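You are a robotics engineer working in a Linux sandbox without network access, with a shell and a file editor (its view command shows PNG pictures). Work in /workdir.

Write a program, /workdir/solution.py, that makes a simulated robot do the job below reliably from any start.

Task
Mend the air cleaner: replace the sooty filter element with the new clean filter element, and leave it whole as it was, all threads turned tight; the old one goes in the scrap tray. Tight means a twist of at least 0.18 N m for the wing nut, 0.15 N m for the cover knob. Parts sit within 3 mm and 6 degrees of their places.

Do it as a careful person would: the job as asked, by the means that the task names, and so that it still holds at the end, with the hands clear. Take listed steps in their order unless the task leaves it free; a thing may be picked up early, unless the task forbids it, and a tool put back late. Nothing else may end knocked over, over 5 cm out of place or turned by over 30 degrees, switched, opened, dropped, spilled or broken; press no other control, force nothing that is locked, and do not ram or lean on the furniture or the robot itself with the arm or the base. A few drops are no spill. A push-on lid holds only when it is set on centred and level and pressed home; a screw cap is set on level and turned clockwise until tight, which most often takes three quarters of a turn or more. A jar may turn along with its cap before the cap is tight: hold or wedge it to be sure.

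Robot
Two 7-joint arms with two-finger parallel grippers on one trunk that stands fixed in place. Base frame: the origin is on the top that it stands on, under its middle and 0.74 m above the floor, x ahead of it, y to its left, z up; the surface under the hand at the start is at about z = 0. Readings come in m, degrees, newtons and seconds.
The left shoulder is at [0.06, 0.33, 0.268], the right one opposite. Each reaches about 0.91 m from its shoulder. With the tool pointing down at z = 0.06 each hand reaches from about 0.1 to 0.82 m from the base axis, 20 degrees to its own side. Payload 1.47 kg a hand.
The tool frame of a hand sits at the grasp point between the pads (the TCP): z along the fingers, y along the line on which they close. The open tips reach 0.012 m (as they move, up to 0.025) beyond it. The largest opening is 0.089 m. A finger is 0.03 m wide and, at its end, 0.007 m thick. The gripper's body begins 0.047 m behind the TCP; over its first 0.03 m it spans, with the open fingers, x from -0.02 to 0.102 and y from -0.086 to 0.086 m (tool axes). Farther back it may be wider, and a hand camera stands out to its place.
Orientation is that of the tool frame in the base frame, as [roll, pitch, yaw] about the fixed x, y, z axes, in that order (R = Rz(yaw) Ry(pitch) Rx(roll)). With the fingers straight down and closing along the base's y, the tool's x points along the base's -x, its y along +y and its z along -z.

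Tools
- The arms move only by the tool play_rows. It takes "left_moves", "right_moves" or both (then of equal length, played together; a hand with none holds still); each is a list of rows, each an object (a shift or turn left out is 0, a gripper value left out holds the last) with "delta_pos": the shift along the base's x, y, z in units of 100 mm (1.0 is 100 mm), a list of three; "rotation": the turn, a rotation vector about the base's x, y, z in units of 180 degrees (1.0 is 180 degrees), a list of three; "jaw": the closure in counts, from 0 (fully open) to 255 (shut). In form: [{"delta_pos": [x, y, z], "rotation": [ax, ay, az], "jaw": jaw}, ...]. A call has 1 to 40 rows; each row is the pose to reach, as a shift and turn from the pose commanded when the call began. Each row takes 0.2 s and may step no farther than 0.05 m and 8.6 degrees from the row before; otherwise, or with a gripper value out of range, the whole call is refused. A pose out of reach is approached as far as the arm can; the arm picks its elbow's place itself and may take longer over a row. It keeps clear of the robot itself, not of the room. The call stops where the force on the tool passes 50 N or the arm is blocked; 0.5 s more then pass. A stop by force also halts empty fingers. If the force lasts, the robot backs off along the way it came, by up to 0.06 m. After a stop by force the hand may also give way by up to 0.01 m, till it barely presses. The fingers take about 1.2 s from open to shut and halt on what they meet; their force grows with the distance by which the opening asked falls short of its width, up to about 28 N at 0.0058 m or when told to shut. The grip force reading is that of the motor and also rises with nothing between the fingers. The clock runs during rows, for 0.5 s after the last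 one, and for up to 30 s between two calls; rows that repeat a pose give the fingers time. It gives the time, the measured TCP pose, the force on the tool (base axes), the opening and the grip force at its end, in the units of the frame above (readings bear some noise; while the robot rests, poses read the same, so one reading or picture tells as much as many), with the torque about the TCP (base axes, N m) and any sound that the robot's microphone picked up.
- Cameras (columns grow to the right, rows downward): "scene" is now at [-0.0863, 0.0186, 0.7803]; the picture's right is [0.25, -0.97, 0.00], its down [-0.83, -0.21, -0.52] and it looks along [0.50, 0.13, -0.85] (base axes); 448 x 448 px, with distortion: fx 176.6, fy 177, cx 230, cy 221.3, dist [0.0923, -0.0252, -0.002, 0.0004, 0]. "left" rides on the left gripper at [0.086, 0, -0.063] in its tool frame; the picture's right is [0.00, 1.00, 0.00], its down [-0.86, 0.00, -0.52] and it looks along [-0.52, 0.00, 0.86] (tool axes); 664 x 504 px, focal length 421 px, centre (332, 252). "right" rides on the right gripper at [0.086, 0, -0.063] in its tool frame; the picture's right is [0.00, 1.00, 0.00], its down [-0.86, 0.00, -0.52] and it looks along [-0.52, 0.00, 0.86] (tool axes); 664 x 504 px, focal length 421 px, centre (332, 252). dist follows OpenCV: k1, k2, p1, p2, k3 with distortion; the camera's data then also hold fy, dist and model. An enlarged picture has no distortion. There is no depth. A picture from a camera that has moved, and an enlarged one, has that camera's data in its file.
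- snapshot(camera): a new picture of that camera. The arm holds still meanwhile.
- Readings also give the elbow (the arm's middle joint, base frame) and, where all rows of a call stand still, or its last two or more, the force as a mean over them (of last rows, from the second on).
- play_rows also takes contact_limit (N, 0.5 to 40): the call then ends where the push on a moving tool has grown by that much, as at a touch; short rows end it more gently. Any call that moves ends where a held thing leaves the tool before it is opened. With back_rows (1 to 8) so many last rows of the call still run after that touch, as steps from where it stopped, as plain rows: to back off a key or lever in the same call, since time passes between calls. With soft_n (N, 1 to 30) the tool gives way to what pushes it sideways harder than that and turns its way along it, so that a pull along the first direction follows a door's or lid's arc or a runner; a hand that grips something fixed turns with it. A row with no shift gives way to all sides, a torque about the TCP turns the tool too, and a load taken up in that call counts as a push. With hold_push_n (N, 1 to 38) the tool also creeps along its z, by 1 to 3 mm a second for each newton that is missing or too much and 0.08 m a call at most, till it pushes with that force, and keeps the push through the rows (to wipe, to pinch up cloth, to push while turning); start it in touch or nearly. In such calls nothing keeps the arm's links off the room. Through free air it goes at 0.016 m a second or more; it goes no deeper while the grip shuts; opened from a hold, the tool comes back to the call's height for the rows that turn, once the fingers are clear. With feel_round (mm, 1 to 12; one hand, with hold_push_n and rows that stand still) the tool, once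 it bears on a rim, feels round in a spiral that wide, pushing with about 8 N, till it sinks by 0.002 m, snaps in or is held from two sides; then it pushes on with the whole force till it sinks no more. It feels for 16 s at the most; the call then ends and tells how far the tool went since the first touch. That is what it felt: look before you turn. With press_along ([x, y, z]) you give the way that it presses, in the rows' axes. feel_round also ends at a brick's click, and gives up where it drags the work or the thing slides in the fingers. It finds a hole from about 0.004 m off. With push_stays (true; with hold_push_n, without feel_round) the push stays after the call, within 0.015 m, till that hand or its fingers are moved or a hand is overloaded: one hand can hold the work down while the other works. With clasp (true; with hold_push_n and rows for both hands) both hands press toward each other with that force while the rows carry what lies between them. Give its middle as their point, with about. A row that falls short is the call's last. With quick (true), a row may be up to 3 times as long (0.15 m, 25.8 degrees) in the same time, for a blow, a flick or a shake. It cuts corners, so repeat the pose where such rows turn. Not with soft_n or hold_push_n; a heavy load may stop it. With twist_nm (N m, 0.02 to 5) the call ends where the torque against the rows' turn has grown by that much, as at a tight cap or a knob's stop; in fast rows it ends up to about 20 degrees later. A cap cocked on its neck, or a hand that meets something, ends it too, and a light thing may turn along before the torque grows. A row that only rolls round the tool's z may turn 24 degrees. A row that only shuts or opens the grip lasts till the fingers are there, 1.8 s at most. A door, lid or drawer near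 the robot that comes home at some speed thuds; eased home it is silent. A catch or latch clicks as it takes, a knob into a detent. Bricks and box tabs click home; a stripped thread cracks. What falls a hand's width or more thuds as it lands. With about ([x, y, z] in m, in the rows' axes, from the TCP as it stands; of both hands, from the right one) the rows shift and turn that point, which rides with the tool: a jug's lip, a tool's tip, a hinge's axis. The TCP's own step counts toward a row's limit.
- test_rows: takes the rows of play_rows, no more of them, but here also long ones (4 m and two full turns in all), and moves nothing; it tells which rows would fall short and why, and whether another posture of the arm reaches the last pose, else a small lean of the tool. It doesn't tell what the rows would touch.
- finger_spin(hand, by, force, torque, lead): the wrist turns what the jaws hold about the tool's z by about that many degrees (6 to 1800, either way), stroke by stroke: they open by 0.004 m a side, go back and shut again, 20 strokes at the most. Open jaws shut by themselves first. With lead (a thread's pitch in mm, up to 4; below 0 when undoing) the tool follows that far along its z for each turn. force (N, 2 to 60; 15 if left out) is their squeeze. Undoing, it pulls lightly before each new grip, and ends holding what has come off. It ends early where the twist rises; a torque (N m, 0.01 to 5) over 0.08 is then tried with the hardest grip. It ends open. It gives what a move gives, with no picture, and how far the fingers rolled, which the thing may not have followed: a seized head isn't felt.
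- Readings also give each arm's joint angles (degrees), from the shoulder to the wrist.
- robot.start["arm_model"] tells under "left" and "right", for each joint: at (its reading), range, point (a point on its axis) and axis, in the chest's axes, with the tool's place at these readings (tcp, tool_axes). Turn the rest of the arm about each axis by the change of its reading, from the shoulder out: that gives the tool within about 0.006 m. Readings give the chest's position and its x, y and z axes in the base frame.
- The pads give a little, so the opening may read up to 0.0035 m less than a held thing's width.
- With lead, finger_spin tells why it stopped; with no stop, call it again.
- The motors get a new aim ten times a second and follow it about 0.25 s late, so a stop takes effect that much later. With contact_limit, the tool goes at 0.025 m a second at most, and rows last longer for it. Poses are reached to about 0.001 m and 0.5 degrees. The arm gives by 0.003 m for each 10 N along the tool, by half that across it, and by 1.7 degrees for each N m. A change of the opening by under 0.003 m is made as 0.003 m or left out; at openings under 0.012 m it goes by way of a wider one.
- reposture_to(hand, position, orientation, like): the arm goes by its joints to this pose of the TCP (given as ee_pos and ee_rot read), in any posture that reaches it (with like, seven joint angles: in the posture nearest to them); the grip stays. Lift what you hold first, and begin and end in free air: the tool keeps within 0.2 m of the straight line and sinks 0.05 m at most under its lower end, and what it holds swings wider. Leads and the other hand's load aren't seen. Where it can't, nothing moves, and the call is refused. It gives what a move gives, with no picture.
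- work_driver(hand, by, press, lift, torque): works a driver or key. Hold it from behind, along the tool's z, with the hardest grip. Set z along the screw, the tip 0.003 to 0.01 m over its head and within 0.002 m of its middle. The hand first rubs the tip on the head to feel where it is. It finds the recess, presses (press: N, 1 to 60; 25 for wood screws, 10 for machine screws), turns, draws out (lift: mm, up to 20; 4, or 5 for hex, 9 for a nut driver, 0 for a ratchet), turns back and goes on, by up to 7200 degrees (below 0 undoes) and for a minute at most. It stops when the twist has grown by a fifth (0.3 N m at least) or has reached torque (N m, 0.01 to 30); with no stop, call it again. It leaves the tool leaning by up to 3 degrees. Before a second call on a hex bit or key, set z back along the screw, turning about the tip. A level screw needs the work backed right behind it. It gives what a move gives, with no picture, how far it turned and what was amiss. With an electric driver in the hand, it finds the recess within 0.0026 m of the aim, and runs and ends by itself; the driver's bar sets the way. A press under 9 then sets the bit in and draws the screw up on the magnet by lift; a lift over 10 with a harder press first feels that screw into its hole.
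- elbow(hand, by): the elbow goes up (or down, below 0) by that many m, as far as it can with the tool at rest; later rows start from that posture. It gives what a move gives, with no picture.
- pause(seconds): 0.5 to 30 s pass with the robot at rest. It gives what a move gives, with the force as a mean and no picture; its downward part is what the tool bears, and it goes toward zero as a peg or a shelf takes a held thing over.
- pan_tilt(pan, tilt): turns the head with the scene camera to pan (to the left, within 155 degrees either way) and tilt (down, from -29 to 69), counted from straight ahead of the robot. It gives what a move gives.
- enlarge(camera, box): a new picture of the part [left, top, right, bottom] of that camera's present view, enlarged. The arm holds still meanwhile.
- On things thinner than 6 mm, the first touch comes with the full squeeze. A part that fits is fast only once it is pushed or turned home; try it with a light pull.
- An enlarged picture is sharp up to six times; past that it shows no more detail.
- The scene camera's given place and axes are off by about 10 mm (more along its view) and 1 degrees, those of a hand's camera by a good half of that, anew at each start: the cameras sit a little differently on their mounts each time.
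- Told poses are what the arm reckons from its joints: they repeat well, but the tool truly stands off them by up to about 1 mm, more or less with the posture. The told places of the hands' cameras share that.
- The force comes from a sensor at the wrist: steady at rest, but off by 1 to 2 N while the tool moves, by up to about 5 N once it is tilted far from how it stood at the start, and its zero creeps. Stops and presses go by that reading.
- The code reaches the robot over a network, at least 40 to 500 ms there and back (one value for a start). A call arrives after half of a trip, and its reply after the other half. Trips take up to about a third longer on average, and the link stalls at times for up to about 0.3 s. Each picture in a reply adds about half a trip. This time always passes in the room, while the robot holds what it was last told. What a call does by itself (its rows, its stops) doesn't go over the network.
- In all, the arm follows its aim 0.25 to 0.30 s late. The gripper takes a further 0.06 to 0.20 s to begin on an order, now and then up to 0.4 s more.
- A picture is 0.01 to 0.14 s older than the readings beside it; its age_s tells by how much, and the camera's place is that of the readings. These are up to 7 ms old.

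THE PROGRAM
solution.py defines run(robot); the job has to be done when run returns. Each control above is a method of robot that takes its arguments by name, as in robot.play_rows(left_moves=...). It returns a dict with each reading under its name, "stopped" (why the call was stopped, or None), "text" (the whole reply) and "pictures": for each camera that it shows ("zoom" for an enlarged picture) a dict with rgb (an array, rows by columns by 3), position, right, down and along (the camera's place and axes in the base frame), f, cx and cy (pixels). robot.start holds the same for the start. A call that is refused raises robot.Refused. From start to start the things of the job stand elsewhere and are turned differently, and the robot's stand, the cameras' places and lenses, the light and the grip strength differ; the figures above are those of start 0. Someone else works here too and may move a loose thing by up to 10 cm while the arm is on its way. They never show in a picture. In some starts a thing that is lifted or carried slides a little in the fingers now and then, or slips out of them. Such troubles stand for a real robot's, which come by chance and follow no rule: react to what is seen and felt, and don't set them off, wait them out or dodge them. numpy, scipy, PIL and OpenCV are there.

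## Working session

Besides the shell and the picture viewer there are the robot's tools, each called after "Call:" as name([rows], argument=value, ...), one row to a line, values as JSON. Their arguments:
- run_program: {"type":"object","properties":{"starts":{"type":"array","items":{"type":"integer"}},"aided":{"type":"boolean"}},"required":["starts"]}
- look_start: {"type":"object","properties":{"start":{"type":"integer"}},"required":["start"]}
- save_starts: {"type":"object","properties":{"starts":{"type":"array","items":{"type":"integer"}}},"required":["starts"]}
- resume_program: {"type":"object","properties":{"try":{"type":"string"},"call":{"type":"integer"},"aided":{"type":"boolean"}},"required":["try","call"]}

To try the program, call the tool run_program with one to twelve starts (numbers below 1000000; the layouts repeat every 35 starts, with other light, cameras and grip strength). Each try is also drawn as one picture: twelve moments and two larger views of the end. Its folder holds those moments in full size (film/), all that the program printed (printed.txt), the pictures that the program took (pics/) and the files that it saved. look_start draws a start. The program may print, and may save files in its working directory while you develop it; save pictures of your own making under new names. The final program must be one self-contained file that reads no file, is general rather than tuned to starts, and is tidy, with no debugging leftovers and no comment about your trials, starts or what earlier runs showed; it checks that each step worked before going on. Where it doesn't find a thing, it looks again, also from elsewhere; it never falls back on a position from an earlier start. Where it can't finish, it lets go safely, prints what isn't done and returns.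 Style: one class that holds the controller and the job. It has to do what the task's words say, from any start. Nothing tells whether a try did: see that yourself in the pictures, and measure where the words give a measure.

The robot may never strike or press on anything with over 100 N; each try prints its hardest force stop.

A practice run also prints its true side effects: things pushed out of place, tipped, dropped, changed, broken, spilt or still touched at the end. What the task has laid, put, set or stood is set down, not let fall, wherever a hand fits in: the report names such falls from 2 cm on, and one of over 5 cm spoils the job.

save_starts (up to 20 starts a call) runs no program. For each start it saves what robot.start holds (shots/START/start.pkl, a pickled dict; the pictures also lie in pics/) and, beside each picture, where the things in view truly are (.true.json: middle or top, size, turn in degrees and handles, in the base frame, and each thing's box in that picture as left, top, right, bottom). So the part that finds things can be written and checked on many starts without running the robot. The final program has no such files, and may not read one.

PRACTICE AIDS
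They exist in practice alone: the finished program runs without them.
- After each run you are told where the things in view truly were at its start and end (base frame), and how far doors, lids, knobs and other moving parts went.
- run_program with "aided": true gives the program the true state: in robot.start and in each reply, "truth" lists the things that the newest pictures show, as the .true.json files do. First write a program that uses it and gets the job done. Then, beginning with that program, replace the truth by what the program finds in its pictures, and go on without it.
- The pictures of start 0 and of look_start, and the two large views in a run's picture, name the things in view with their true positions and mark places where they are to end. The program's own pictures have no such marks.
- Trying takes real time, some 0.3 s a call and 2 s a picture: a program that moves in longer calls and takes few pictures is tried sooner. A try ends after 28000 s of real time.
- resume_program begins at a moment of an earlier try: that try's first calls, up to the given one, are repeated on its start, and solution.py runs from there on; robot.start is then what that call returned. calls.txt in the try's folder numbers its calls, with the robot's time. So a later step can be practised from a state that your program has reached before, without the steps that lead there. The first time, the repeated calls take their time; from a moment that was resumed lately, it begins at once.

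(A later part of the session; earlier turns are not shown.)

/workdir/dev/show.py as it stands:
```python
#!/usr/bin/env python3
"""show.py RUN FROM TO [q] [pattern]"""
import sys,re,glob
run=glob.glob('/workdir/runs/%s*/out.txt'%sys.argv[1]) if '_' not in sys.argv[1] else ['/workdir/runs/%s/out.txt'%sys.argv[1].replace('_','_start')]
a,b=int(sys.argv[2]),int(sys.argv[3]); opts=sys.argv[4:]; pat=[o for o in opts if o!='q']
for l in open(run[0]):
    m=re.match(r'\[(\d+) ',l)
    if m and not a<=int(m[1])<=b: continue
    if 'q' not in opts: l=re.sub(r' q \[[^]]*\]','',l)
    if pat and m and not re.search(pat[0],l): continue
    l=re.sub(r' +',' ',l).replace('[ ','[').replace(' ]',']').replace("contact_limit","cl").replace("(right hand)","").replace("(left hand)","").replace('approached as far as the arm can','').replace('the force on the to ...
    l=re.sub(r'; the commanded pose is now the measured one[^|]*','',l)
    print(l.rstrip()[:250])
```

```bash
cd /workdir; python3 dev/show.py 035_126 150 560 | grep -v "measure nut shift.*merit 0\.[0-3]" | cut -c1-190 | awk 'NR<=400' | grep -n -v "^\[[0-9 ]*\] play . 1 \[" | head -170
```

```text
1:[150 304 613] look 19 right [0.0197 0.16 0.3022 135.1 -0.2 -0.2]
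2:[150 304 617] measure cover shift [0.8 -2.4 0.6 0.1 0.4 -0.] merit 0.76 err [0.1 2.2 -1.2 -1.8] 3.8s
3:[150 304 617] SET DOWN cover tilt 0 [0.019 0.158 0.091 134.918 -0.416 0.001]
5:[152 310 624] play r 5 [0.0187 0.1583 0.1265 134.7] w 0.0532 26.0 F [0. 0.2 -0.6] Tz 0.02
6:[153 312 627] play r 8 {'cl': 4} [0.0185 0.1579 0.0975 134.7] w 0.0532 26.0 F [0.1 0.6 -0.6] Tz 0.02
7:[154 314 629] play r 6 {'cl': 3} [0.0187 0.1583 0.0929 134.6] w 0.0532 26.4 F [0. -0.4 0.4] Tz 0.01 stopped in row 5 : TOUCH; the commanded pose now lies on the row's line, as far along as t
9:[156 316 632] play r 5 [0.0188 0.1584 0.1533 134.6] w 0.0752 0.2 F [-0.2 0.5 -0.1] Tz 0.01
11:[157 317 633] SET DOWN -> True
12:[159 318 635] look 20 right [0.0191 0.1579 0.1714 134.6 0.1 0.2]
13:[159 318 635] measure cover shift [-0.2 -0.3 -1.4 3.1 0. 0.] merit 0.85 err [0.3 1.8 -1.4 -0.9] 0.7s
14:[160 318 638] test every row is in reach
15:[161 322 639] play r 4 [0.0183 0.1576 0.3004 134.6] w 0.0752 0.1 F [0. 0.1 -0.2] Tz 0.02
16:[162 326 642] play r 20 [0.0516 -0.1687 0.2996 -15.1] w 0.0752 0.0 F [-0.2 0.5 0.3] Tz 0.02
17:[163 327 645] play r 2 [0.0515 -0.1687 0.2401 -14.9] w 0.0752 0.1 F [0.1 0.1 0.3] Tz 0.02
18:[163 327 645] approach right 24 -> 23 8.4s
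20:[166 330 648] look 21 right [0.0516 -0.1687 0.2402 -14.9 0. -0.1]
21:[166 330 649] measure cleaner shift [-4.4 0.7 -0.9 -0. 0. 0.] merit 0.90 err [31. -331.2 -0. -5.4] 0.3s
22:[166 330 649] measure nut shift [0. -0. -1.4 0.1 0. 0.] merit 0.60 err [1.1 -3.2 -1.4 -1.2] 0.2s
23:[166 330 649] LINE UP right nut (array([0.051, -0.173, 0.166, -15. , 0. , -0.]), 'span 0.0160 price 0.0 after 0')
26:[169 334 653] play r 10 {'cl': 6} [0.051 -0.173 0.1655 -14.9] w 0.05 0.0 F [-0.1 0.1 0.4] Tz 0.02
27:[170 336 654] play r 5 [0.0511 -0.1732 0.1652 88.9] w 0.05 0.0 F [-0.3 0.4 0.1] Tz 0.02
29:[172 339 658] play r 4 [0.0529 -0.1714 0.1662 164.8] w 0.0152 28.0 F [5.4 5. 0.2] Tz -0.03
32:[175 346 664] play r 11 [0.0512 -0.1712 0.1665 -15.1] w 0.0152 27.9 F [2.2 7.5 0.] Tz 0.03
33:[176 348 668] play r 8 [0.0504 -0.1706 0.1673 164.9] w 0.0147 27.9 F [-4.2 10.2 -0.2] Tz -0.01
36:[179 355 674] play r 11 [0.0513 -0.1711 0.1667 -15.1] w 0.0152 28.1 F [1.6 7. 0.4] Tz 0.0
37:[180 357 678] play r 8 [0.05 -0.1704 0.1676 164.8] w 0.0147 27.6 F [-4. 10.6 0.1] Tz -0.01
40:[183 364 685] play r 11 [0.0515 -0.1713 0.1674 -15.1] w 0.0152 28.0 F [0.5 6.3 0.1] Tz 0.0
41:[184 366 689] play r 8 [0.05 -0.1705 0.1684 164.8] w 0.0147 27.9 F [-4. 9.6 -0.2] Tz -0.01
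44:[187 372 697] play r 11 [0.0515 -0.1711 0.1676 -15.2] w 0.0152 27.7 F [1.9 7.7 0.1] Tz 0.02
45:[188 375 702] play r 8 [0.05 -0.1703 0.1685 164.8] w 0.0147 27.9 F [-4.5 10.6 -0.2] Tz -0.01
48:[191 381 709] play r 11 [0.0512 -0.171 0.1688 -15.2] w 0.0147 27.9 F [1.5 6.7 -0.3] Tz 0.0
49:[192 384 714] play r 8 [0.0499 -0.1703 0.1698 164.9] w 0.0147 28.1 F [-4.2 8.2 1.5] Tz -0.01
52:[195 390 721] play r 11 [0.0518 -0.1714 0.1682 -15.] w 0.0152 28.4 F [1.9 6.4 0.1] Tz 0.01
53:[196 392 726] play r 8 [0.0499 -0.1704 0.1694 164.6] w 0.0147 27.7 F [-4.5 8.7 -0.5] Tz -0.01
56:[199 399 732] play r 11 [0.0512 -0.171 0.1689 -15.2] w 0.0147 27.4 F [1.5 6.9 -0.2] Tz 0.01
57:[200 401 736] play r 8 [0.0501 -0.1704 0.1701 165.] w 0.0147 28.0 F [-4.2 9.6 -0.2] Tz -0.01
60:[203 408 744] play r 11 [0.0516 -0.1712 0.1691 -15.3] w 0.0152 28.2 F [1.6 6.4 0.] Tz 0.02
61:[204 410 748] play r 8 [0.05 -0.1704 0.17 164.7] w 0.0147 28.1 F [-4.2 9.5 -0.2] Tz -0.01
64:[207 417 755] play r 11 [0.0515 -0.1713 0.1702 -14.8] w 0.0147 27.8 F [1.5 6.2 0.3] Tz 0.02
65:[208 419 758] play r 8 [0.0499 -0.1704 0.171 164.9] w 0.0147 27.8 F [-4.8 8. 1.2] Tz 0.0
68:[211 426 765] play r 11 [0.0512 -0.1711 0.1708 -15.3] w 0.0147 27.5 F [1.9 7.5 -0.3] Tz 0.02
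69:[212 428 768] play r 8 [0.0501 -0.1704 0.1715 164.8] w 0.0147 27.7 F [-4.7 7.6 0.7] Tz -0.01
72:[215 435 775] play r 11 [0.0513 -0.1713 0.1716 -15.2] w 0.0147 27.8 F [1.2 7.2 -0.2] Tz 0.02
73:[216 437 779] play r 8 [0.0499 -0.1702 0.1722 164.7] w 0.0147 28.0 F [-5.4 8.2 0.8] Tz -0.01
76:[219 444 786] play r 11 [0.0514 -0.1713 0.1712 -14.9] w 0.0147 27.6 F [1.4 6.8 -0.2] Tz 0.01
77:[220 446 789] play r 8 [0.0501 -0.1706 0.1724 164.9] w 0.0147 27.8 F [-4.6 7.7 1.2] Tz 0.02
79:[222 449 792] play r 3 {'cl': 4} [0.0504 -0.1723 0.1767 165.] w 0.0147 27.7 F [-2.3 2.7 -1.2] Tz 0.02 stopped in row 3 : TOUCH; the commanded pose now lies on the row's line, as far along as
81:[224 454 798] play r 11 [0.0516 -0.1736 0.1709 -15.2] w 0.0155 27.5 F [0.2 3.5 -0.2] Tz 0.01
82:[225 457 801] play r 8 [0.0511 -0.1717 0.1727 164.8] w 0.0155 28.2 F [-1.5 7.8 -0.2] Tz 0.01
85:[228 463 809] play r 11 [0.0522 -0.1719 0.1716 -15.2] w 0.0155 28.0 F [2.2 8. -0.2] Tz 0.0
86:[229 466 812] play r 8 [0.0503 -0.1705 0.1731 164.8] w 0.0147 28.3 F [-7.4 11.5 0.6] Tz 0.02
88:[231 468 815] play r 3 {'cl': 4} [0.0509 -0.172 0.1765 164.9] w 0.0147 28.0 F [-2.4 3.6 0.5] Tz 0.02 stopped in row 3 : TOUCH; the commanded pose now lies on the row's line, as far along as 
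90:[233 474 820] play r 11 [0.0525 -0.1738 0.1705 -15.2] w 0.0155 27.6 F [0.6 4.6 -0.1] Tz 0.01
91:[234 476 824] play r 8 [0.0508 -0.1716 0.1722 165.1] w 0.0155 28.0 F [-5.3 12.9 0.1] Tz 0.02
94:[237 483 831] play r 11 [0.0521 -0.1721 0.1708 -15.2] w 0.0155 27.7 F [2.5 11.2 -0.2] Tz -0.24
95:[238 484 834] play r 8 [0.0565 -0.1672 0.1708 35.8] w 0.0152 27.6 F [-17.3 -0.6 0.2] Tz -0.06 stops so far: 1, the hardest at 55 N | stopped in row 4 : the force on the tool passed its limit
97:[240 486 837] play r 3 {'cl': 4} [0.0587 -0.1666 0.1749 35.8] w 0.0152 27.9 F [-5.5 1. -0.1] Tz -0.01 stops so far: 1, the hardest at 55 N | stopped in row 3 : TOUCH; the commanded pose now 
99:[242 491 841] play r 6 [0.0537 -0.172 0.1711 -14.8] w 0.0152 28.0 F [1.5 4.3 0.2] Tz 0.0 stops so far: 1, the hardest at 55 N
100:[243 493 844] play r 8 [0.051 -0.1708 0.1717 164.9] w 0.0147 27.7 F [-12. 9.2 1.1] Tz -0.06 stops so far: 1, the hardest at 55 N
102:[245 496 848] play r 3 {'cl': 4} [0.053 -0.1724 0.1765 165.] w 0.0147 27.6 F [-0.7 1.5 -0.7] Tz 0.02 stops so far: 1, the hardest at 55 N | stopped in row 3 : TOUCH; the commanded pose now l
104:[247 501 854] play r 11 [0.0519 -0.1735 0.1717 -14.6] w 0.016 28.1 F [0.4 2.1 -0.4] Tz 0.01 stops so far: 1, the hardest at 55 N
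105:[248 504 857] play r 8 [0.0515 -0.172 0.1725 165.] w 0.0152 27.7 F [-2.3 7.5 0.1] Tz 0.01 stops so far: 1, the hardest at 55 N
107:[250 506 860] play r 3 {'cl': 4} [0.051 -0.1721 0.1748 165.1] w 0.0152 28.2 F [-2.5 4.4 0.2] Tz 0.02 stops so far: 1, the hardest at 55 N | stopped in row 3 : TOUCH; the commanded pose now l
109:[252 512 866] play r 11 [0.0519 -0.1735 0.1711 -15.1] w 0.0155 28.0 F [0.3 5.9 0.] Tz 0.01 stops so far: 1, the hardest at 55 N
110:[253 514 870] play r 8 [0.0509 -0.1722 0.1722 165.] w 0.0155 28.0 F [-3.5 9.6 0.2] Tz 0.01 stops so far: 1, the hardest at 55 N
112:[255 516 872] play r 3 {'cl': 4} [0.0507 -0.1722 0.1736 165.1] w 0.0155 28.2 F [-4.2 6.4 -2.2] Tz 0.03 stops so far: 1, the hardest at 55 N | stopped in row 3 : TOUCH; the commanded pose now
114:[257 522 878] play r 11 [0.0521 -0.1739 0.1715 -15.2] w 0.0155 26.9 F [0. 7. -0.2] Tz 0.0 stops so far: 1, the hardest at 55 N
115:[258 525 881] play r 8 [0.051 -0.172 0.1733 164.9] w 0.0152 28.0 F [-5.5 12.5 -0.9] Tz 0.01 stops so far: 1, the hardest at 55 N
118:[261 532 888] play r 11 [0.0529 -0.1721 0.1715 -15.3] w 0.0152 27.9 F [3.7 13. -0.1] Tz -0.01 stops so far: 1, the hardest at 55 N
119:[262 533 890] play r 8 [0.0521 -0.1684 0.1723 65.2] w 0.0152 27.9 F [-16.2 -11.7 -0.4] Tz 0.03 stops so far: 2, the hardest at 55 N | stopped in row 6 : the force on the tool passed its limi
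121:[264 536 893] play r 3 {'cl': 4} [0.0537 -0.1666 0.1766 65.3] w 0.0147 27.4 F [-2.3 -0.4 -0.1] Tz 0.01 stops so far: 2, the hardest at 55 N | stopped in row 3 : TOUCH; the commanded pose now
123:[266 540 897] play r 7 [0.052 -0.1711 0.1714 -15.1] w 0.0152 27.7 F [1.9 6. 0.1] Tz 0.02 stops so far: 2, the hardest at 55 N
124:[267 543 901] play r 8 [0.0508 -0.171 0.1724 164.8] w 0.0152 27.9 F [-2.3 7.1 -0.4] Tz 0.01 stops so far: 2, the hardest at 55 N
126:[269 545 903] play r 3 {'cl': 4} [0.0512 -0.1727 0.1751 164.8] w 0.0152 27.7 F [-0.8 1. -0.4] Tz 0.02 stops so far: 2, the hardest at 55 N | stopped in row 3 : TOUCH; the commanded pose now 
128:[271 551 908] play r 11 [0.0513 -0.1733 0.1716 -15.] w 0.0152 28.0 F [-0.2 2. 0.5] Tz 0.01 stops so far: 2, the hardest at 55 N
129:[272 553 912] play r 8 [0.0508 -0.1719 0.1718 164.9] w 0.0152 28.1 F [-1.1 4.8 0.2] Tz 0.01 stops so far: 2, the hardest at 55 N
131:[274 555 915] play r 3 {'cl': 4} [0.0505 -0.1723 0.1737 165.1] w 0.0152 28.2 F [-2.9 4.4 -0.8] Tz 0.02 stops so far: 2, the hardest at 55 N | stopped in row 2 : TOUCH; the commanded pose now
133:[276 561 922] play r 11 [0.0523 -0.1736 0.1715 -14.7] w 0.0155 27.9 F [0.7 2.8 0.1] Tz 0.01 stops so far: 2, the hardest at 55 N
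134:[277 563 928] play r 8 [0.0508 -0.1713 0.1729 165.] w 0.0155 28.1 F [-6.2 10.2 1.4] Tz 0.03 stops so far: 2, the hardest at 55 N
137:[280 570 936] play r 11 [0.0525 -0.1722 0.1723 -15.1] w 0.0152 28.2 F [2.8 7.6 0.1] Tz -0.01 stops so far: 2, the hardest at 55 N
139:[282 574 941] play r 5 [0.0519 -0.1745 0.2307 -15.1] w 0.05 0.1 F [-0.2 0.4 0.] Tz 0.01 stops so far: 2, the hardest at 55 N
141:[283 574 942] TAKE right nut False
142:[284 574 956] test every row is in reach
143:[285 580 957] play r 2 [0.0523 -0.1744 0.2997 -15.1] w 0.05 0.1 F [-0.1 0.3 -0.6] Tz 0.01 stops so far: 2, the hardest at 55 N
144:[286 581 958] play r 2 [0.0519 -0.1742 0.2402 -15.1] w 0.05 0.1 F [0. 0.5 -0.4] Tz 0.02 stops so far: 2, the hardest at 55 N
145:[286 581 958] approach right 24 -> 23 14.1s
147:[289 583 961] look 22 right [0.0519 -0.1742 0.2401 -15.1 0. 0.2]
148:[289 583 963] measure cleaner shift [0. 0. -1. -0. 0. 0.] merit 0.93 err [31. -331.2 -0. -5.4] 1.1s
149:[289 583 964] measure nut shift [-0.2 0.1 4.2 57.7 0. 0.] merit 0.58 err [0.9 -3.4 -1.2 -0.6] 1.2s
150:[289 583 964] LINE UP right nut (array([0.051, -0.173, 0.17 , -15. , 0. , -0.]), 'span 0.0160 price 0.0 after 0')
153:[292 588 970] play r 10 {'cl': 6} [0.0507 -0.1738 0.17 -15.1] w 0.05 0.0 F [-0.3 -0.2 -0.2] Tz 0.02 stops so far: 2, the hardest at 55 N
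154:[293 590 972] play r 8 [0.0513 -0.1736 0.1697 146.8] w 0.05 0.1 F [-0.3 0.1 -0.1] Tz 0.02 stops so far: 2, the hardest at 55 N
158:[297 594 978] play r 3 {'cl': 4} [0.0515 -0.1729 0.1741 165.] w 0.016 27.8 F [0.1 1.3 -0.1] Tz 0.01 stops so far: 2, the hardest at 55 N | stopped in row 3 : TOUCH; the commanded pose now li
160:[299 600 985] play r 11 [0.0503 -0.1732 0.1704 -14.7] w 0.0165 27.8 F [0.6 3.2 -0.2] Tz 0.01 stops so far: 2, the hardest at 55 N
161:[300 603 990] play r 8 [0.0513 -0.1727 0.1707 165.1] w 0.0155 27.7 F [2.4 5.9 -0.2] Tz 0.02 stops so far: 2, the hardest at 55 N
163:[302 605 993] play r 3 {'cl': 4} [0.0508 -0.1724 0.1729 165.2] w 0.0155 28.0 F [1.9 3.4 -1.2] Tz 0.0 stops so far: 2, the hardest at 55 N | stopped in row 3 : TOUCH; the commanded pose now l
165:[304 610 999] play r 11 [0.0508 -0.1736 0.1716 -15.1] w 0.0155 27.9 F [1.6 6.2 -0.1] Tz 0.0 stops so far: 2, the hardest at 55 N
166:[305 612 1003] play r 8 [0.0505 -0.1727 0.1722 164.8] w 0.0155 27.4 F [-0.4 8. -0.3] Tz 0.01 stops so far: 2, the hardest at 55 N
168:[307 614 1006] play r 3 {'cl': 4} [0.0499 -0.1728 0.1739 164.8] w 0.0155 27.7 F [0.7 6. -0.9] Tz 0.01 stops so far: 2, the hardest at 55 N | stopped in row 3 : TOUCH; the commanded pose now 
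170:[309 620 1013] play r 11 [0.0519 -0.1741 0.1711 -15.] w 0.0155 28.0 F [0.8 6.9 -0.2] Tz 0.0 stops so far: 2, the hardest at 55 N
171:[310 622 1018] play r 8 [0.0509 -0.1722 0.1729 164.9] w 0.0155 28.1 F [-4.7 12.2 0.1] Tz 0.01 stops so far: 2, the hardest at 55 N
173:[312 624 1021] play r 3 {'cl': 4} [0.0499 -0.1723 0.1737 165.] w 0.0155 28.2 F [-1.3 2.8 -0.9] Tz 0.01 stops so far: 2, the hardest at 55 N | stopped in row 2 : TOUCH; the commanded pose now
175:[314 630 1035] play r 11 [0.0512 -0.1731 0.1719 -15.2] w 0.0152 28.4 F [-0.4 2.8 0.] Tz 0.01 stops so far: 2, the hardest at 55 N
176:[315 632 1040] play r 8 [0.051 -0.1721 0.172 165.1] w 0.0152 28.1 F [-1.1 5. -0.3] Tz 0.02 stops so far: 2, the hardest at 55 N
178:[317 634 1045] play r 3 {'cl': 4} [0.0502 -0.1728 0.1741 165.1] w 0.0152 28.0 F [-2.6 4.1 -1.5] Tz 0.02 stops so far: 2, the hardest at 55 N | stopped in row 3 : TOUCH; the commanded pose no
180:[319 640 1066] play r 11 [0.0517 -0.1736 0.1724 -15.] w 0.0152 27.9 F [0.3 3.2 -0.4] Tz 0.01 stops so far: 2, the hardest at 55 N
181:[320 642 1081] play r 8 [0.0509 -0.172 0.1735 164.7] w 0.0152 27.6 F [-2.9 7. -0.3] Tz 0.01 stops so far: 2, the hardest at 55 N
183:[322 644 1088] play r 3 {'cl': 4} [0.0506 -0.1721 0.1747 164.7] w 0.0152 27.9 F [-3.7 6.3 -2.] Tz 0.03 stops so far: 2, the hardest at 55 N | stopped in row 2 : TOUCH; the commanded pose now
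185:[324 650 1113] play r 11 [0.0522 -0.174 0.1733 -14.9] w 0.0152 28.1 F [1.1 6.7 -0.2] Tz 0.0 stops so far: 2, the hardest at 55 N
186:[325 652 1123] play r 8 [0.0508 -0.1722 0.1749 165.2] w 0.0152 27.9 F [-5.1 11.9 -0.1] Tz 0.02 stops so far: 2, the hardest at 55 N
189:[328 660 1146] play r 11 [0.0529 -0.174 0.1735 -15.] w 0.0152 27.8 F [0.9 6.5 -0.3] Tz 0.0 stops so far: 2, the hardest at 55 N
190:[329 662 1155] play r 8 [0.0512 -0.1723 0.1751 164.9] w 0.0147 27.7 F [-5.1 13.7 -0.8] Tz 0.01 stops so far: 2, the hardest at 55 N
193:[332 669 1177] play r 11 [0.0525 -0.1721 0.1745 -15.1] w 0.0147 27.8 F [3.8 11.9 -0.3] Tz -0.01 stops so far: 2, the hardest at 55 N
194:[333 671 1188] play r 8 [0.0511 -0.1711 0.1768 165.1] w 0.0145 28.2 F [-6.7 16.6 0.5] Tz 0.02 stops so far: 2, the hardest at 55 N
196:[335 673 1196] play r 3 {'cl': 4} [0.0511 -0.173 0.1794 165.1] w 0.0145 28.3 F [-2.8 8.3 -2.3] Tz 0.02 stops so far: 2, the hardest at 55 N | stopped in row 3 : TOUCH; the commanded pose now
198:[337 679 1214] play r 11 [0.052 -0.174 0.1734 -15.2] w 0.0152 27.7 F [1.3 7.1 -0.3] Tz 0.0 stops so far: 2, the hardest at 55 N
199:[338 682 1226] play r 8 [0.0514 -0.1725 0.1756 165.] w 0.0147 27.6 F [-3.5 10.9 -0.3] Tz 0.01 stops so far: 2, the hardest at 55 N
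202:[341 689 1249] play r 11 [0.052 -0.174 0.1738 -14.7] w 0.0152 28.1 F [1.4 7.4 -0.2] Tz 0.0 stops so far: 2, the hardest at 55 N
203:[342 691 1258] play r 8 [0.0511 -0.1719 0.1762 165.] w 0.0147 27.6 F [-5.2 12.8 -0.7] Tz 0.02 stops so far: 2, the hardest at 55 N
206:[345 698 1267] play r 11 [0.0527 -0.1727 0.1753 -15.2] w 0.0145 28.1 F [3.9 11.5 -0.4] Tz -0.02 stops so far: 2, the hardest at 55 N
207:[346 700 1271] play r 8 [0.0509 -0.1709 0.1776 164.9] w 0.014 28.1 F [-6.9 15.3 0.8] Tz 0.02 stops so far: 2, the hardest at 55 N
209:[348 702 1276] play r 3 {'cl': 4} [0.0535 -0.1711 0.1812 164.8] w 0.0045 28.0 F [-0.3 0.7 0.] Tz 0.03 stops so far: 2, the hardest at 55 N | stopped in row 3 : TOUCH; the commanded pose now 
211:[350 708 1289] play r 11 [0.051 -0.171 0.1757 -14.9] w 0.0147 27.9 F [2. 7.9 -0.2] Tz 0.01 stops so far: 2, the hardest at 55 N
212:[351 710 1294] play r 8 [0.0547 -0.1649 0.1754 57.2] w 0.0145 27.5 F [-13.2 -5.5 0.1] Tz -0.05 stops so far: 3, the hardest at 55 N | stopped in row 5 : the force on the tool passed its limi
214:[353 712 1300] play r 3 {'cl': 4} [0.0564 -0.164 0.1803 57.2] w 0.0145 28.1 F [-3.8 -0.8 -0.4] Tz 0.0 stops so far: 3, the hardest at 55 N | stopped in row 3 : TOUCH; the commanded pose now 
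216:[355 717 1312] play r 7 [0.0527 -0.1713 0.1752 -15.1] w 0.0145 28.0 F [1. 3.6 0.2] Tz 0.01 stops so far: 3, the hardest at 55 N
217:[356 720 1318] play r 8 [0.05 -0.1705 0.1764 165.2] w 0.0145 27.9 F [-10. 5. 0.7] Tz 0.03 stops so far: 3, the hardest at 55 N
219:[358 722 1324] play r 3 {'cl': 4} [0.0513 -0.1716 0.1796 165.2] w 0.0145 27.9 F [-2.4 4. -1.8] Tz 0.02 stops so far: 3, the hardest at 55 N | stopped in row 3 : TOUCH; the commanded pose now
221:[360 728 1336] play r 11 [0.052 -0.1736 0.1752 -14.9] w 0.0147 27.8 F [-0.2 1.9 0.2] Tz 0.03 stops so far: 3, the hardest at 55 N
222:[361 730 1343] play r 8 [0.0513 -0.1715 0.1768 164.7] w 0.0147 27.9 F [-3.9 8.4 0.3] Tz 0.03 stops so far: 3, the hardest at 55 N
225:[364 737 1363] play r 11 [0.0519 -0.1723 0.1763 -14.9] w 0.0145 27.4 F [1.2 6.5 0.] Tz 0.0 stops so far: 3, the hardest at 55 N
226:[365 739 1367] play r 8 [0.0506 -0.1708 0.178 164.7] w 0.014 28.0 F [-7. 11.7 0.6] Tz 0.03 stops so far: 3, the hardest at 55 N
228:[367 741 1369] play r 3 {'cl': 4} [0.0509 -0.1723 0.1795 164.8] w 0.014 27.6 F [-2.8 5.3 -0.9] Tz 0.03 stops so far: 3, the hardest at 55 N | stopped in row 2 : TOUCH; the commanded pose now
230:[369 747 1374] play r 11 [0.0523 -0.1722 0.176 -15.] w 0.0145 27.7 F [1.8 9. 0.] Tz 0.0 stops so far: 3, the hardest at 55 N
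231:[370 749 1377] play r 8 [0.0507 -0.1709 0.178 164.9] w 0.014 28.2 F [-6.7 11.1 3.1] Tz 0.02 stops so far: 3, the hardest at 55 N
233:[372 751 1379] play r 3 {'cl': 4} [0.0511 -0.1724 0.1797 165.1] w 0.014 28.1 F [-2.6 5.4 -1.3] Tz 0.04 stops so far: 3, the hardest at 55 N | stopped in row 2 : TOUCH; the commanded pose now
235:[374 757 1384] play r 11 [0.0523 -0.1725 0.1763 -15.1] w 0.0145 28.0 F [2.5 12.7 -0.2] Tz 0.0 stops so far: 3, the hardest at 55 N
236:[375 760 1387] play r 8 [0.0512 -0.1712 0.1787 164.8] w 0.014 28.2 F [-5.7 14.6 3.2] Tz 0.02 stops so far: 3, the hardest at 55 N
239:[378 766 1393] play r 11 [0.0527 -0.1724 0.1765 -15.2] w 0.0147 28.0 F [3.1 11.6 -0.1] Tz -0.01 stops so far: 3, the hardest at 55 N
240:[379 769 1395] play r 8 [0.051 -0.1711 0.1781 164.6] w 0.014 28.0 F [-4.8 15.1 0.8] Tz 0.01 stops so far: 3, the hardest at 55 N
242:[381 771 1398] play r 3 {'cl': 4} [0.051 -0.1726 0.1798 165.] w 0.014 27.6 F [-0.8 2.1 -0.6] Tz 0.03 stops so far: 3, the hardest at 55 N | stopped in row 3 : TOUCH; the commanded pose now l
244:[383 776 1402] play r 11 [0.0513 -0.1718 0.1765 -14.8] w 0.0145 28.1 F [2.3 6.5 1.1] Tz 0.02 stops so far: 3, the hardest at 55 N
245:[384 779 1405] play r 8 [0.0503 -0.1706 0.177 164.9] w 0.014 28.1 F [-4.1 8.8 0.2] Tz 0.02 stops so far: 3, the hardest at 55 N
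247:[386 781 1408] play r 3 {'cl': 4} [0.0505 -0.1725 0.1803 164.9] w 0.014 27.6 F [-2.8 4.5 -1.6] Tz 0.03 stops so far: 3, the hardest at 55 N | stopped in row 3 : TOUCH; the commanded pose now
249:[388 787 1412] play r 11 [0.0513 -0.1736 0.1759 -14.9] w 0.0147 27.4 F [0.5 3.9 0.] Tz 0.02 stops so far: 3, the hardest at 55 N
250:[389 789 1416] play r 8 [0.0509 -0.1719 0.1772 165.1] w 0.0147 27.5 F [-1.7 6.2 -0.2] Tz 0.02 stops so far: 3, the hardest at 55 N
252:[391 791 1418] play r 3 {'cl': 4} [0.0506 -0.1722 0.1781 165.2] w 0.0147 28.3 F [-2.6 3.4 -1.6] Tz 0.03 stops so far: 3, the hardest at 55 N | stopped in row 2 : TOUCH; the commanded pose no
254:[393 797 1423] play r 11 [0.0517 -0.1739 0.1754 -15.3] w 0.0147 27.8 F [1.7 7.3 -0.4] Tz 0.01 stops so far: 3, the hardest at 55 N
255:[394 799 1425] play r 8 [0.0513 -0.1722 0.1777 164.7] w 0.0147 28.2 F [-2.2 9.8 0.9] Tz 0.01 stops so far: 3, the hardest at 55 N
258:[397 806 1431] play r 11 [0.0519 -0.1738 0.1758 -15.3] w 0.0147 27.7 F [1.5 6.4 -0.1] Tz 0.01 stops so far: 3, the hardest at 55 N
259:[398 808 1434] play r 8 [0.0509 -0.1724 0.1779 164.9] w 0.0147 27.9 F [-4.8 12.5 0.] Tz 0.02 stops so far: 3, the hardest at 55 N
262:[401 814 1439] play r 11 [0.0523 -0.1724 0.1767 -15.2] w 0.0145 28.4 F [3.3 11. 0.5] Tz -0.01 stops so far: 3, the hardest at 55 N
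263:[402 817 1442] play r 8 [0.0539 -0.1713 0.1799 164.3] w 0.0045 27.0 F [6.1 10.9 6.1] Tz -0.03 stops so far: 3, the hardest at 55 N
265:[406 822 1447] play r 5 [0.0512 -0.1757 0.2355 165.] w 0.0505 0.1 F [0.2 0.4 -0.1] Tz 0.01 stops so far: 3, the hardest at 55 N
267:[407 823 1448] TAKE right nut False
268:[408 823 1451] test every row is in reach
269:[409 829 1454] play r 16 [0.0514 -0.1764 0.2397 44.7] w 0.0505 0.1 F [0.2 0.3 -0.2] Tz 0.02 stops so far: 3, the hardest at 55 N
270:[409 829 1454] approach right 24 -> 3 4.6s
272:[412 831 1457] look 23 right [0.0517 -0.1761 0.2402 44.8 -0.1 0.3]
273:[412 831 1458] measure cleaner shift [1.4 -2. -0.8 -0. 0. 0.] merit 0.91 err [33.1 -329.9 -0. -5.4] 0.9s
274:[412 831 1459] measure nut shift [0.1 -0.1 -0.3 16.3 0. 0.] merit 0.60 err [2.9 -1.9 -1.6 -1.3] 1.0s
275:[412 831 1459] LINE UP right nut (array([0.053, -0.172, 0.169, 45. , 0. , -0.]), 'span 0.0160 price 0.0 after 0')
278:[415 836 1463] play r 10 {'cl': 6} [0.053 -0.1717 0.1689 45.4] w 0.0505 0.1 F [0.1 0.9 0.4] Tz 0.03 stops so far: 3, the hardest at 55 N
279:[416 838 1464] play r 6 [0.0532 -0.1716 0.1689 162.8] w 0.0505 0.1 F [-0.5 0.5 0.4] Tz 0.02 stops so far: 3, the hardest at 55 N
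281:[418 840 1467] play r 3 [0.0525 -0.1692 0.1702 -134.8] w 0.0165 28.3 F [-3.4 7.8 0.2] Tz 0.01 stops so far: 3, the hardest at 55 N
283:[420 842 1469] play r 3 {'cl': 4} [0.0526 -0.1709 0.1738 -134.9] w 0.0165 28.3 F [-0.2 1.7 -0.3] Tz 0.02 stops so far: 3, the hardest at 55 N | stopped in row 3 : TOUCH; the commanded pose n
285:[422 849 1474] play r 11 [0.0525 -0.1721 0.17 44.9] w 0.0155 27.8 F [-2.2 2.6 0.3] Tz 0.03 stops so far: 3, the hardest at 55 N
286:[423 851 1478] play r 8 [0.0524 -0.1714 0.1706 -134.7] w 0.0155 28.0 F [-3.3 3.4 0.] Tz 0.03 stops so far: 3, the hardest at 55 N
288:[425 853 1480] play r 3 {'cl': 4} [0.0524 -0.1717 0.1722 -134.4] w 0.0155 27.3 F [-2.6 4.1 -1.9] Tz 0.02 stops so far: 3, the hardest at 55 N | stopped in row 3 : TOUCH; the commanded pose n
290:[427 859 1486] play r 11 [0.0524 -0.1721 0.1711 44.2] w 0.0155 27.2 F [-3.5 4.1 0.] Tz 0.02 stops so far: 3, the hardest at 55 N
```

```bash
cd /workdir; cp -r src src_v5; cat dev/logs2.py; cat dev/ed.py; cat dev/held.py; cat dev/mock.py
```

```text
import pickle,numpy as np,cv2,glob
def load2(run):
    L=[]; f=open(glob.glob(f'/workdir/runs/{run}/log.pkl')[0],'rb')
    while True:
        try: e=pickle.load(f)
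        except EOFError: return L
        e['pic']['rgb']=cv2.imdecode(np.frombuffer(e['pic']['rgb'],'u1'),1); L.append(e)
def sub(f,a,b):
    f='/workdir/src/'+f if '/' not in f else f
    s=open(f).read(); assert s.count(a)==1,(f,a,s.count(a)); open(f,'w').write(s.replace(a,b))
import sys,pickle,glob,numpy as np
TRUE={'new element':'clean filter element','old element':'sooty filter element','sleeve':'foam sleeve','plate':'filter plate','nut':'wing nut','cover':'filter cover','knob':'cover knob'}
out=[]
for d in sorted(glob.glob('/workdir/runs/03[3-9]_start*')+glob.glob('/workdir/runs/04*_start*')):
    try: f=open(d+'/log.pkl','rb')
    except FileNotFoundError: continue
    c0=None; i=-1
    while True:
        try: e=pickle.load(f); i+=1
        except EOFError: break
        T={t['name']:t for t in e['truth'] or [] if 'centre' in t}
        if c0 is None and 'filter cover' in T: c0=np.round(np.array(T['filter cover']['centre'][:2])/0.005)*0.005
        ld=e['mem']['loads'][e['hand']]
        if ld and TRUE[ld[0]] in T:
            e['t']=T[TRUE[ld[0]]]; e['c0']=c0; e['run']=d.split('/')[-1]; e['i']=i; e['name']=ld[0]; e.pop('truth'); e['mem'].pop('bare'); e['mem'].pop('brink',0); out.append(e)
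pickle.dump(out,open('/workdir/dev/held.pkl','wb')); print(len(out))
import sys,numpy as np,pickle
sys.path.insert(0,'/workdir/dev')
from kin0 import *
class Mock:
    class Refused(Exception): pass
    def __init__(s,i):
        s.start=pickle.load(open(f'/workdir/shots/{i}/start.pkl','rb')); st=s.start
        s.A={h:Arm(st['arm_model'][h],np.array(st['chest position'])) for h in('left','right')}
        s.q={h:np.radians(st[h+'_joint angles']) for h in s.A}; s.w={h:0.0888 for h in s.A}; s.t=0; s.rng=np.random.default_rng(i); s.nrep=0
    def reply(s):
        r={'time':s.t,'stopped':None,'text':''}
        for h in s.A:
            p,R,_,_=s.A[h].fk(s.q[h]); r[h+'_ee_pos']=list(p); r[h+'_ee_rot']=list(Rot.from_matrix(R).as_euler('xyz',degrees=True))
            r[h+'_joint angles']=np.degrees(s.q[h]).round(1).tolist(); r[h+'_width']=s.w[h]; r[h+'_wrist_force']=[0,0,0]
        return r
    def play_rows(s,left_moves=None,right_moves=None,**k):
        h='left' if left_moves else 'right'; p0,R0,_,_=s.A[h].fk(s.q[h]); lp=np.zeros(3); lr=np.zeros(3)
        for r in left_moves or right_moves:
            d=np.array(r['delta_pos'])/10; rv=np.array(r['rotation'])*np.pi
            assert np.linalg.norm(d-lp)<0.0501 and np.degrees((Rot.from_rotvec(rv)*Rot.from_rotvec(lr).inv()).magnitude())<24.1,(d-lp,rv,lr); lp=d; lr=rv
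            s.q[h]=s.A[h].follow(s.q[h],p0+d,Rot.from_rotvec(rv).as_matrix()@R0,n=2); s.t+=0.2
            if 'jaw' in r: s.w[h]=0.0888*(1-r['jaw']/255)
        s.t+=0.8; return s.reply()
    def reposture_to(s,hand,position,orientation,like):
        s.t+=2.5; s.nrep+=1
        s.q[hand]=s.A[hand].follow(np.radians(like)+s.rng.normal(0,0.06,7),np.array(position),Rot.from_euler('xyz',orientation,degrees=True).as_matrix(),n=4); return s.reply()
    def snapshot(s,camera): return {'pictures':{camera:{'rgb':np.zeros((2,2,3),'u1')}}}
```

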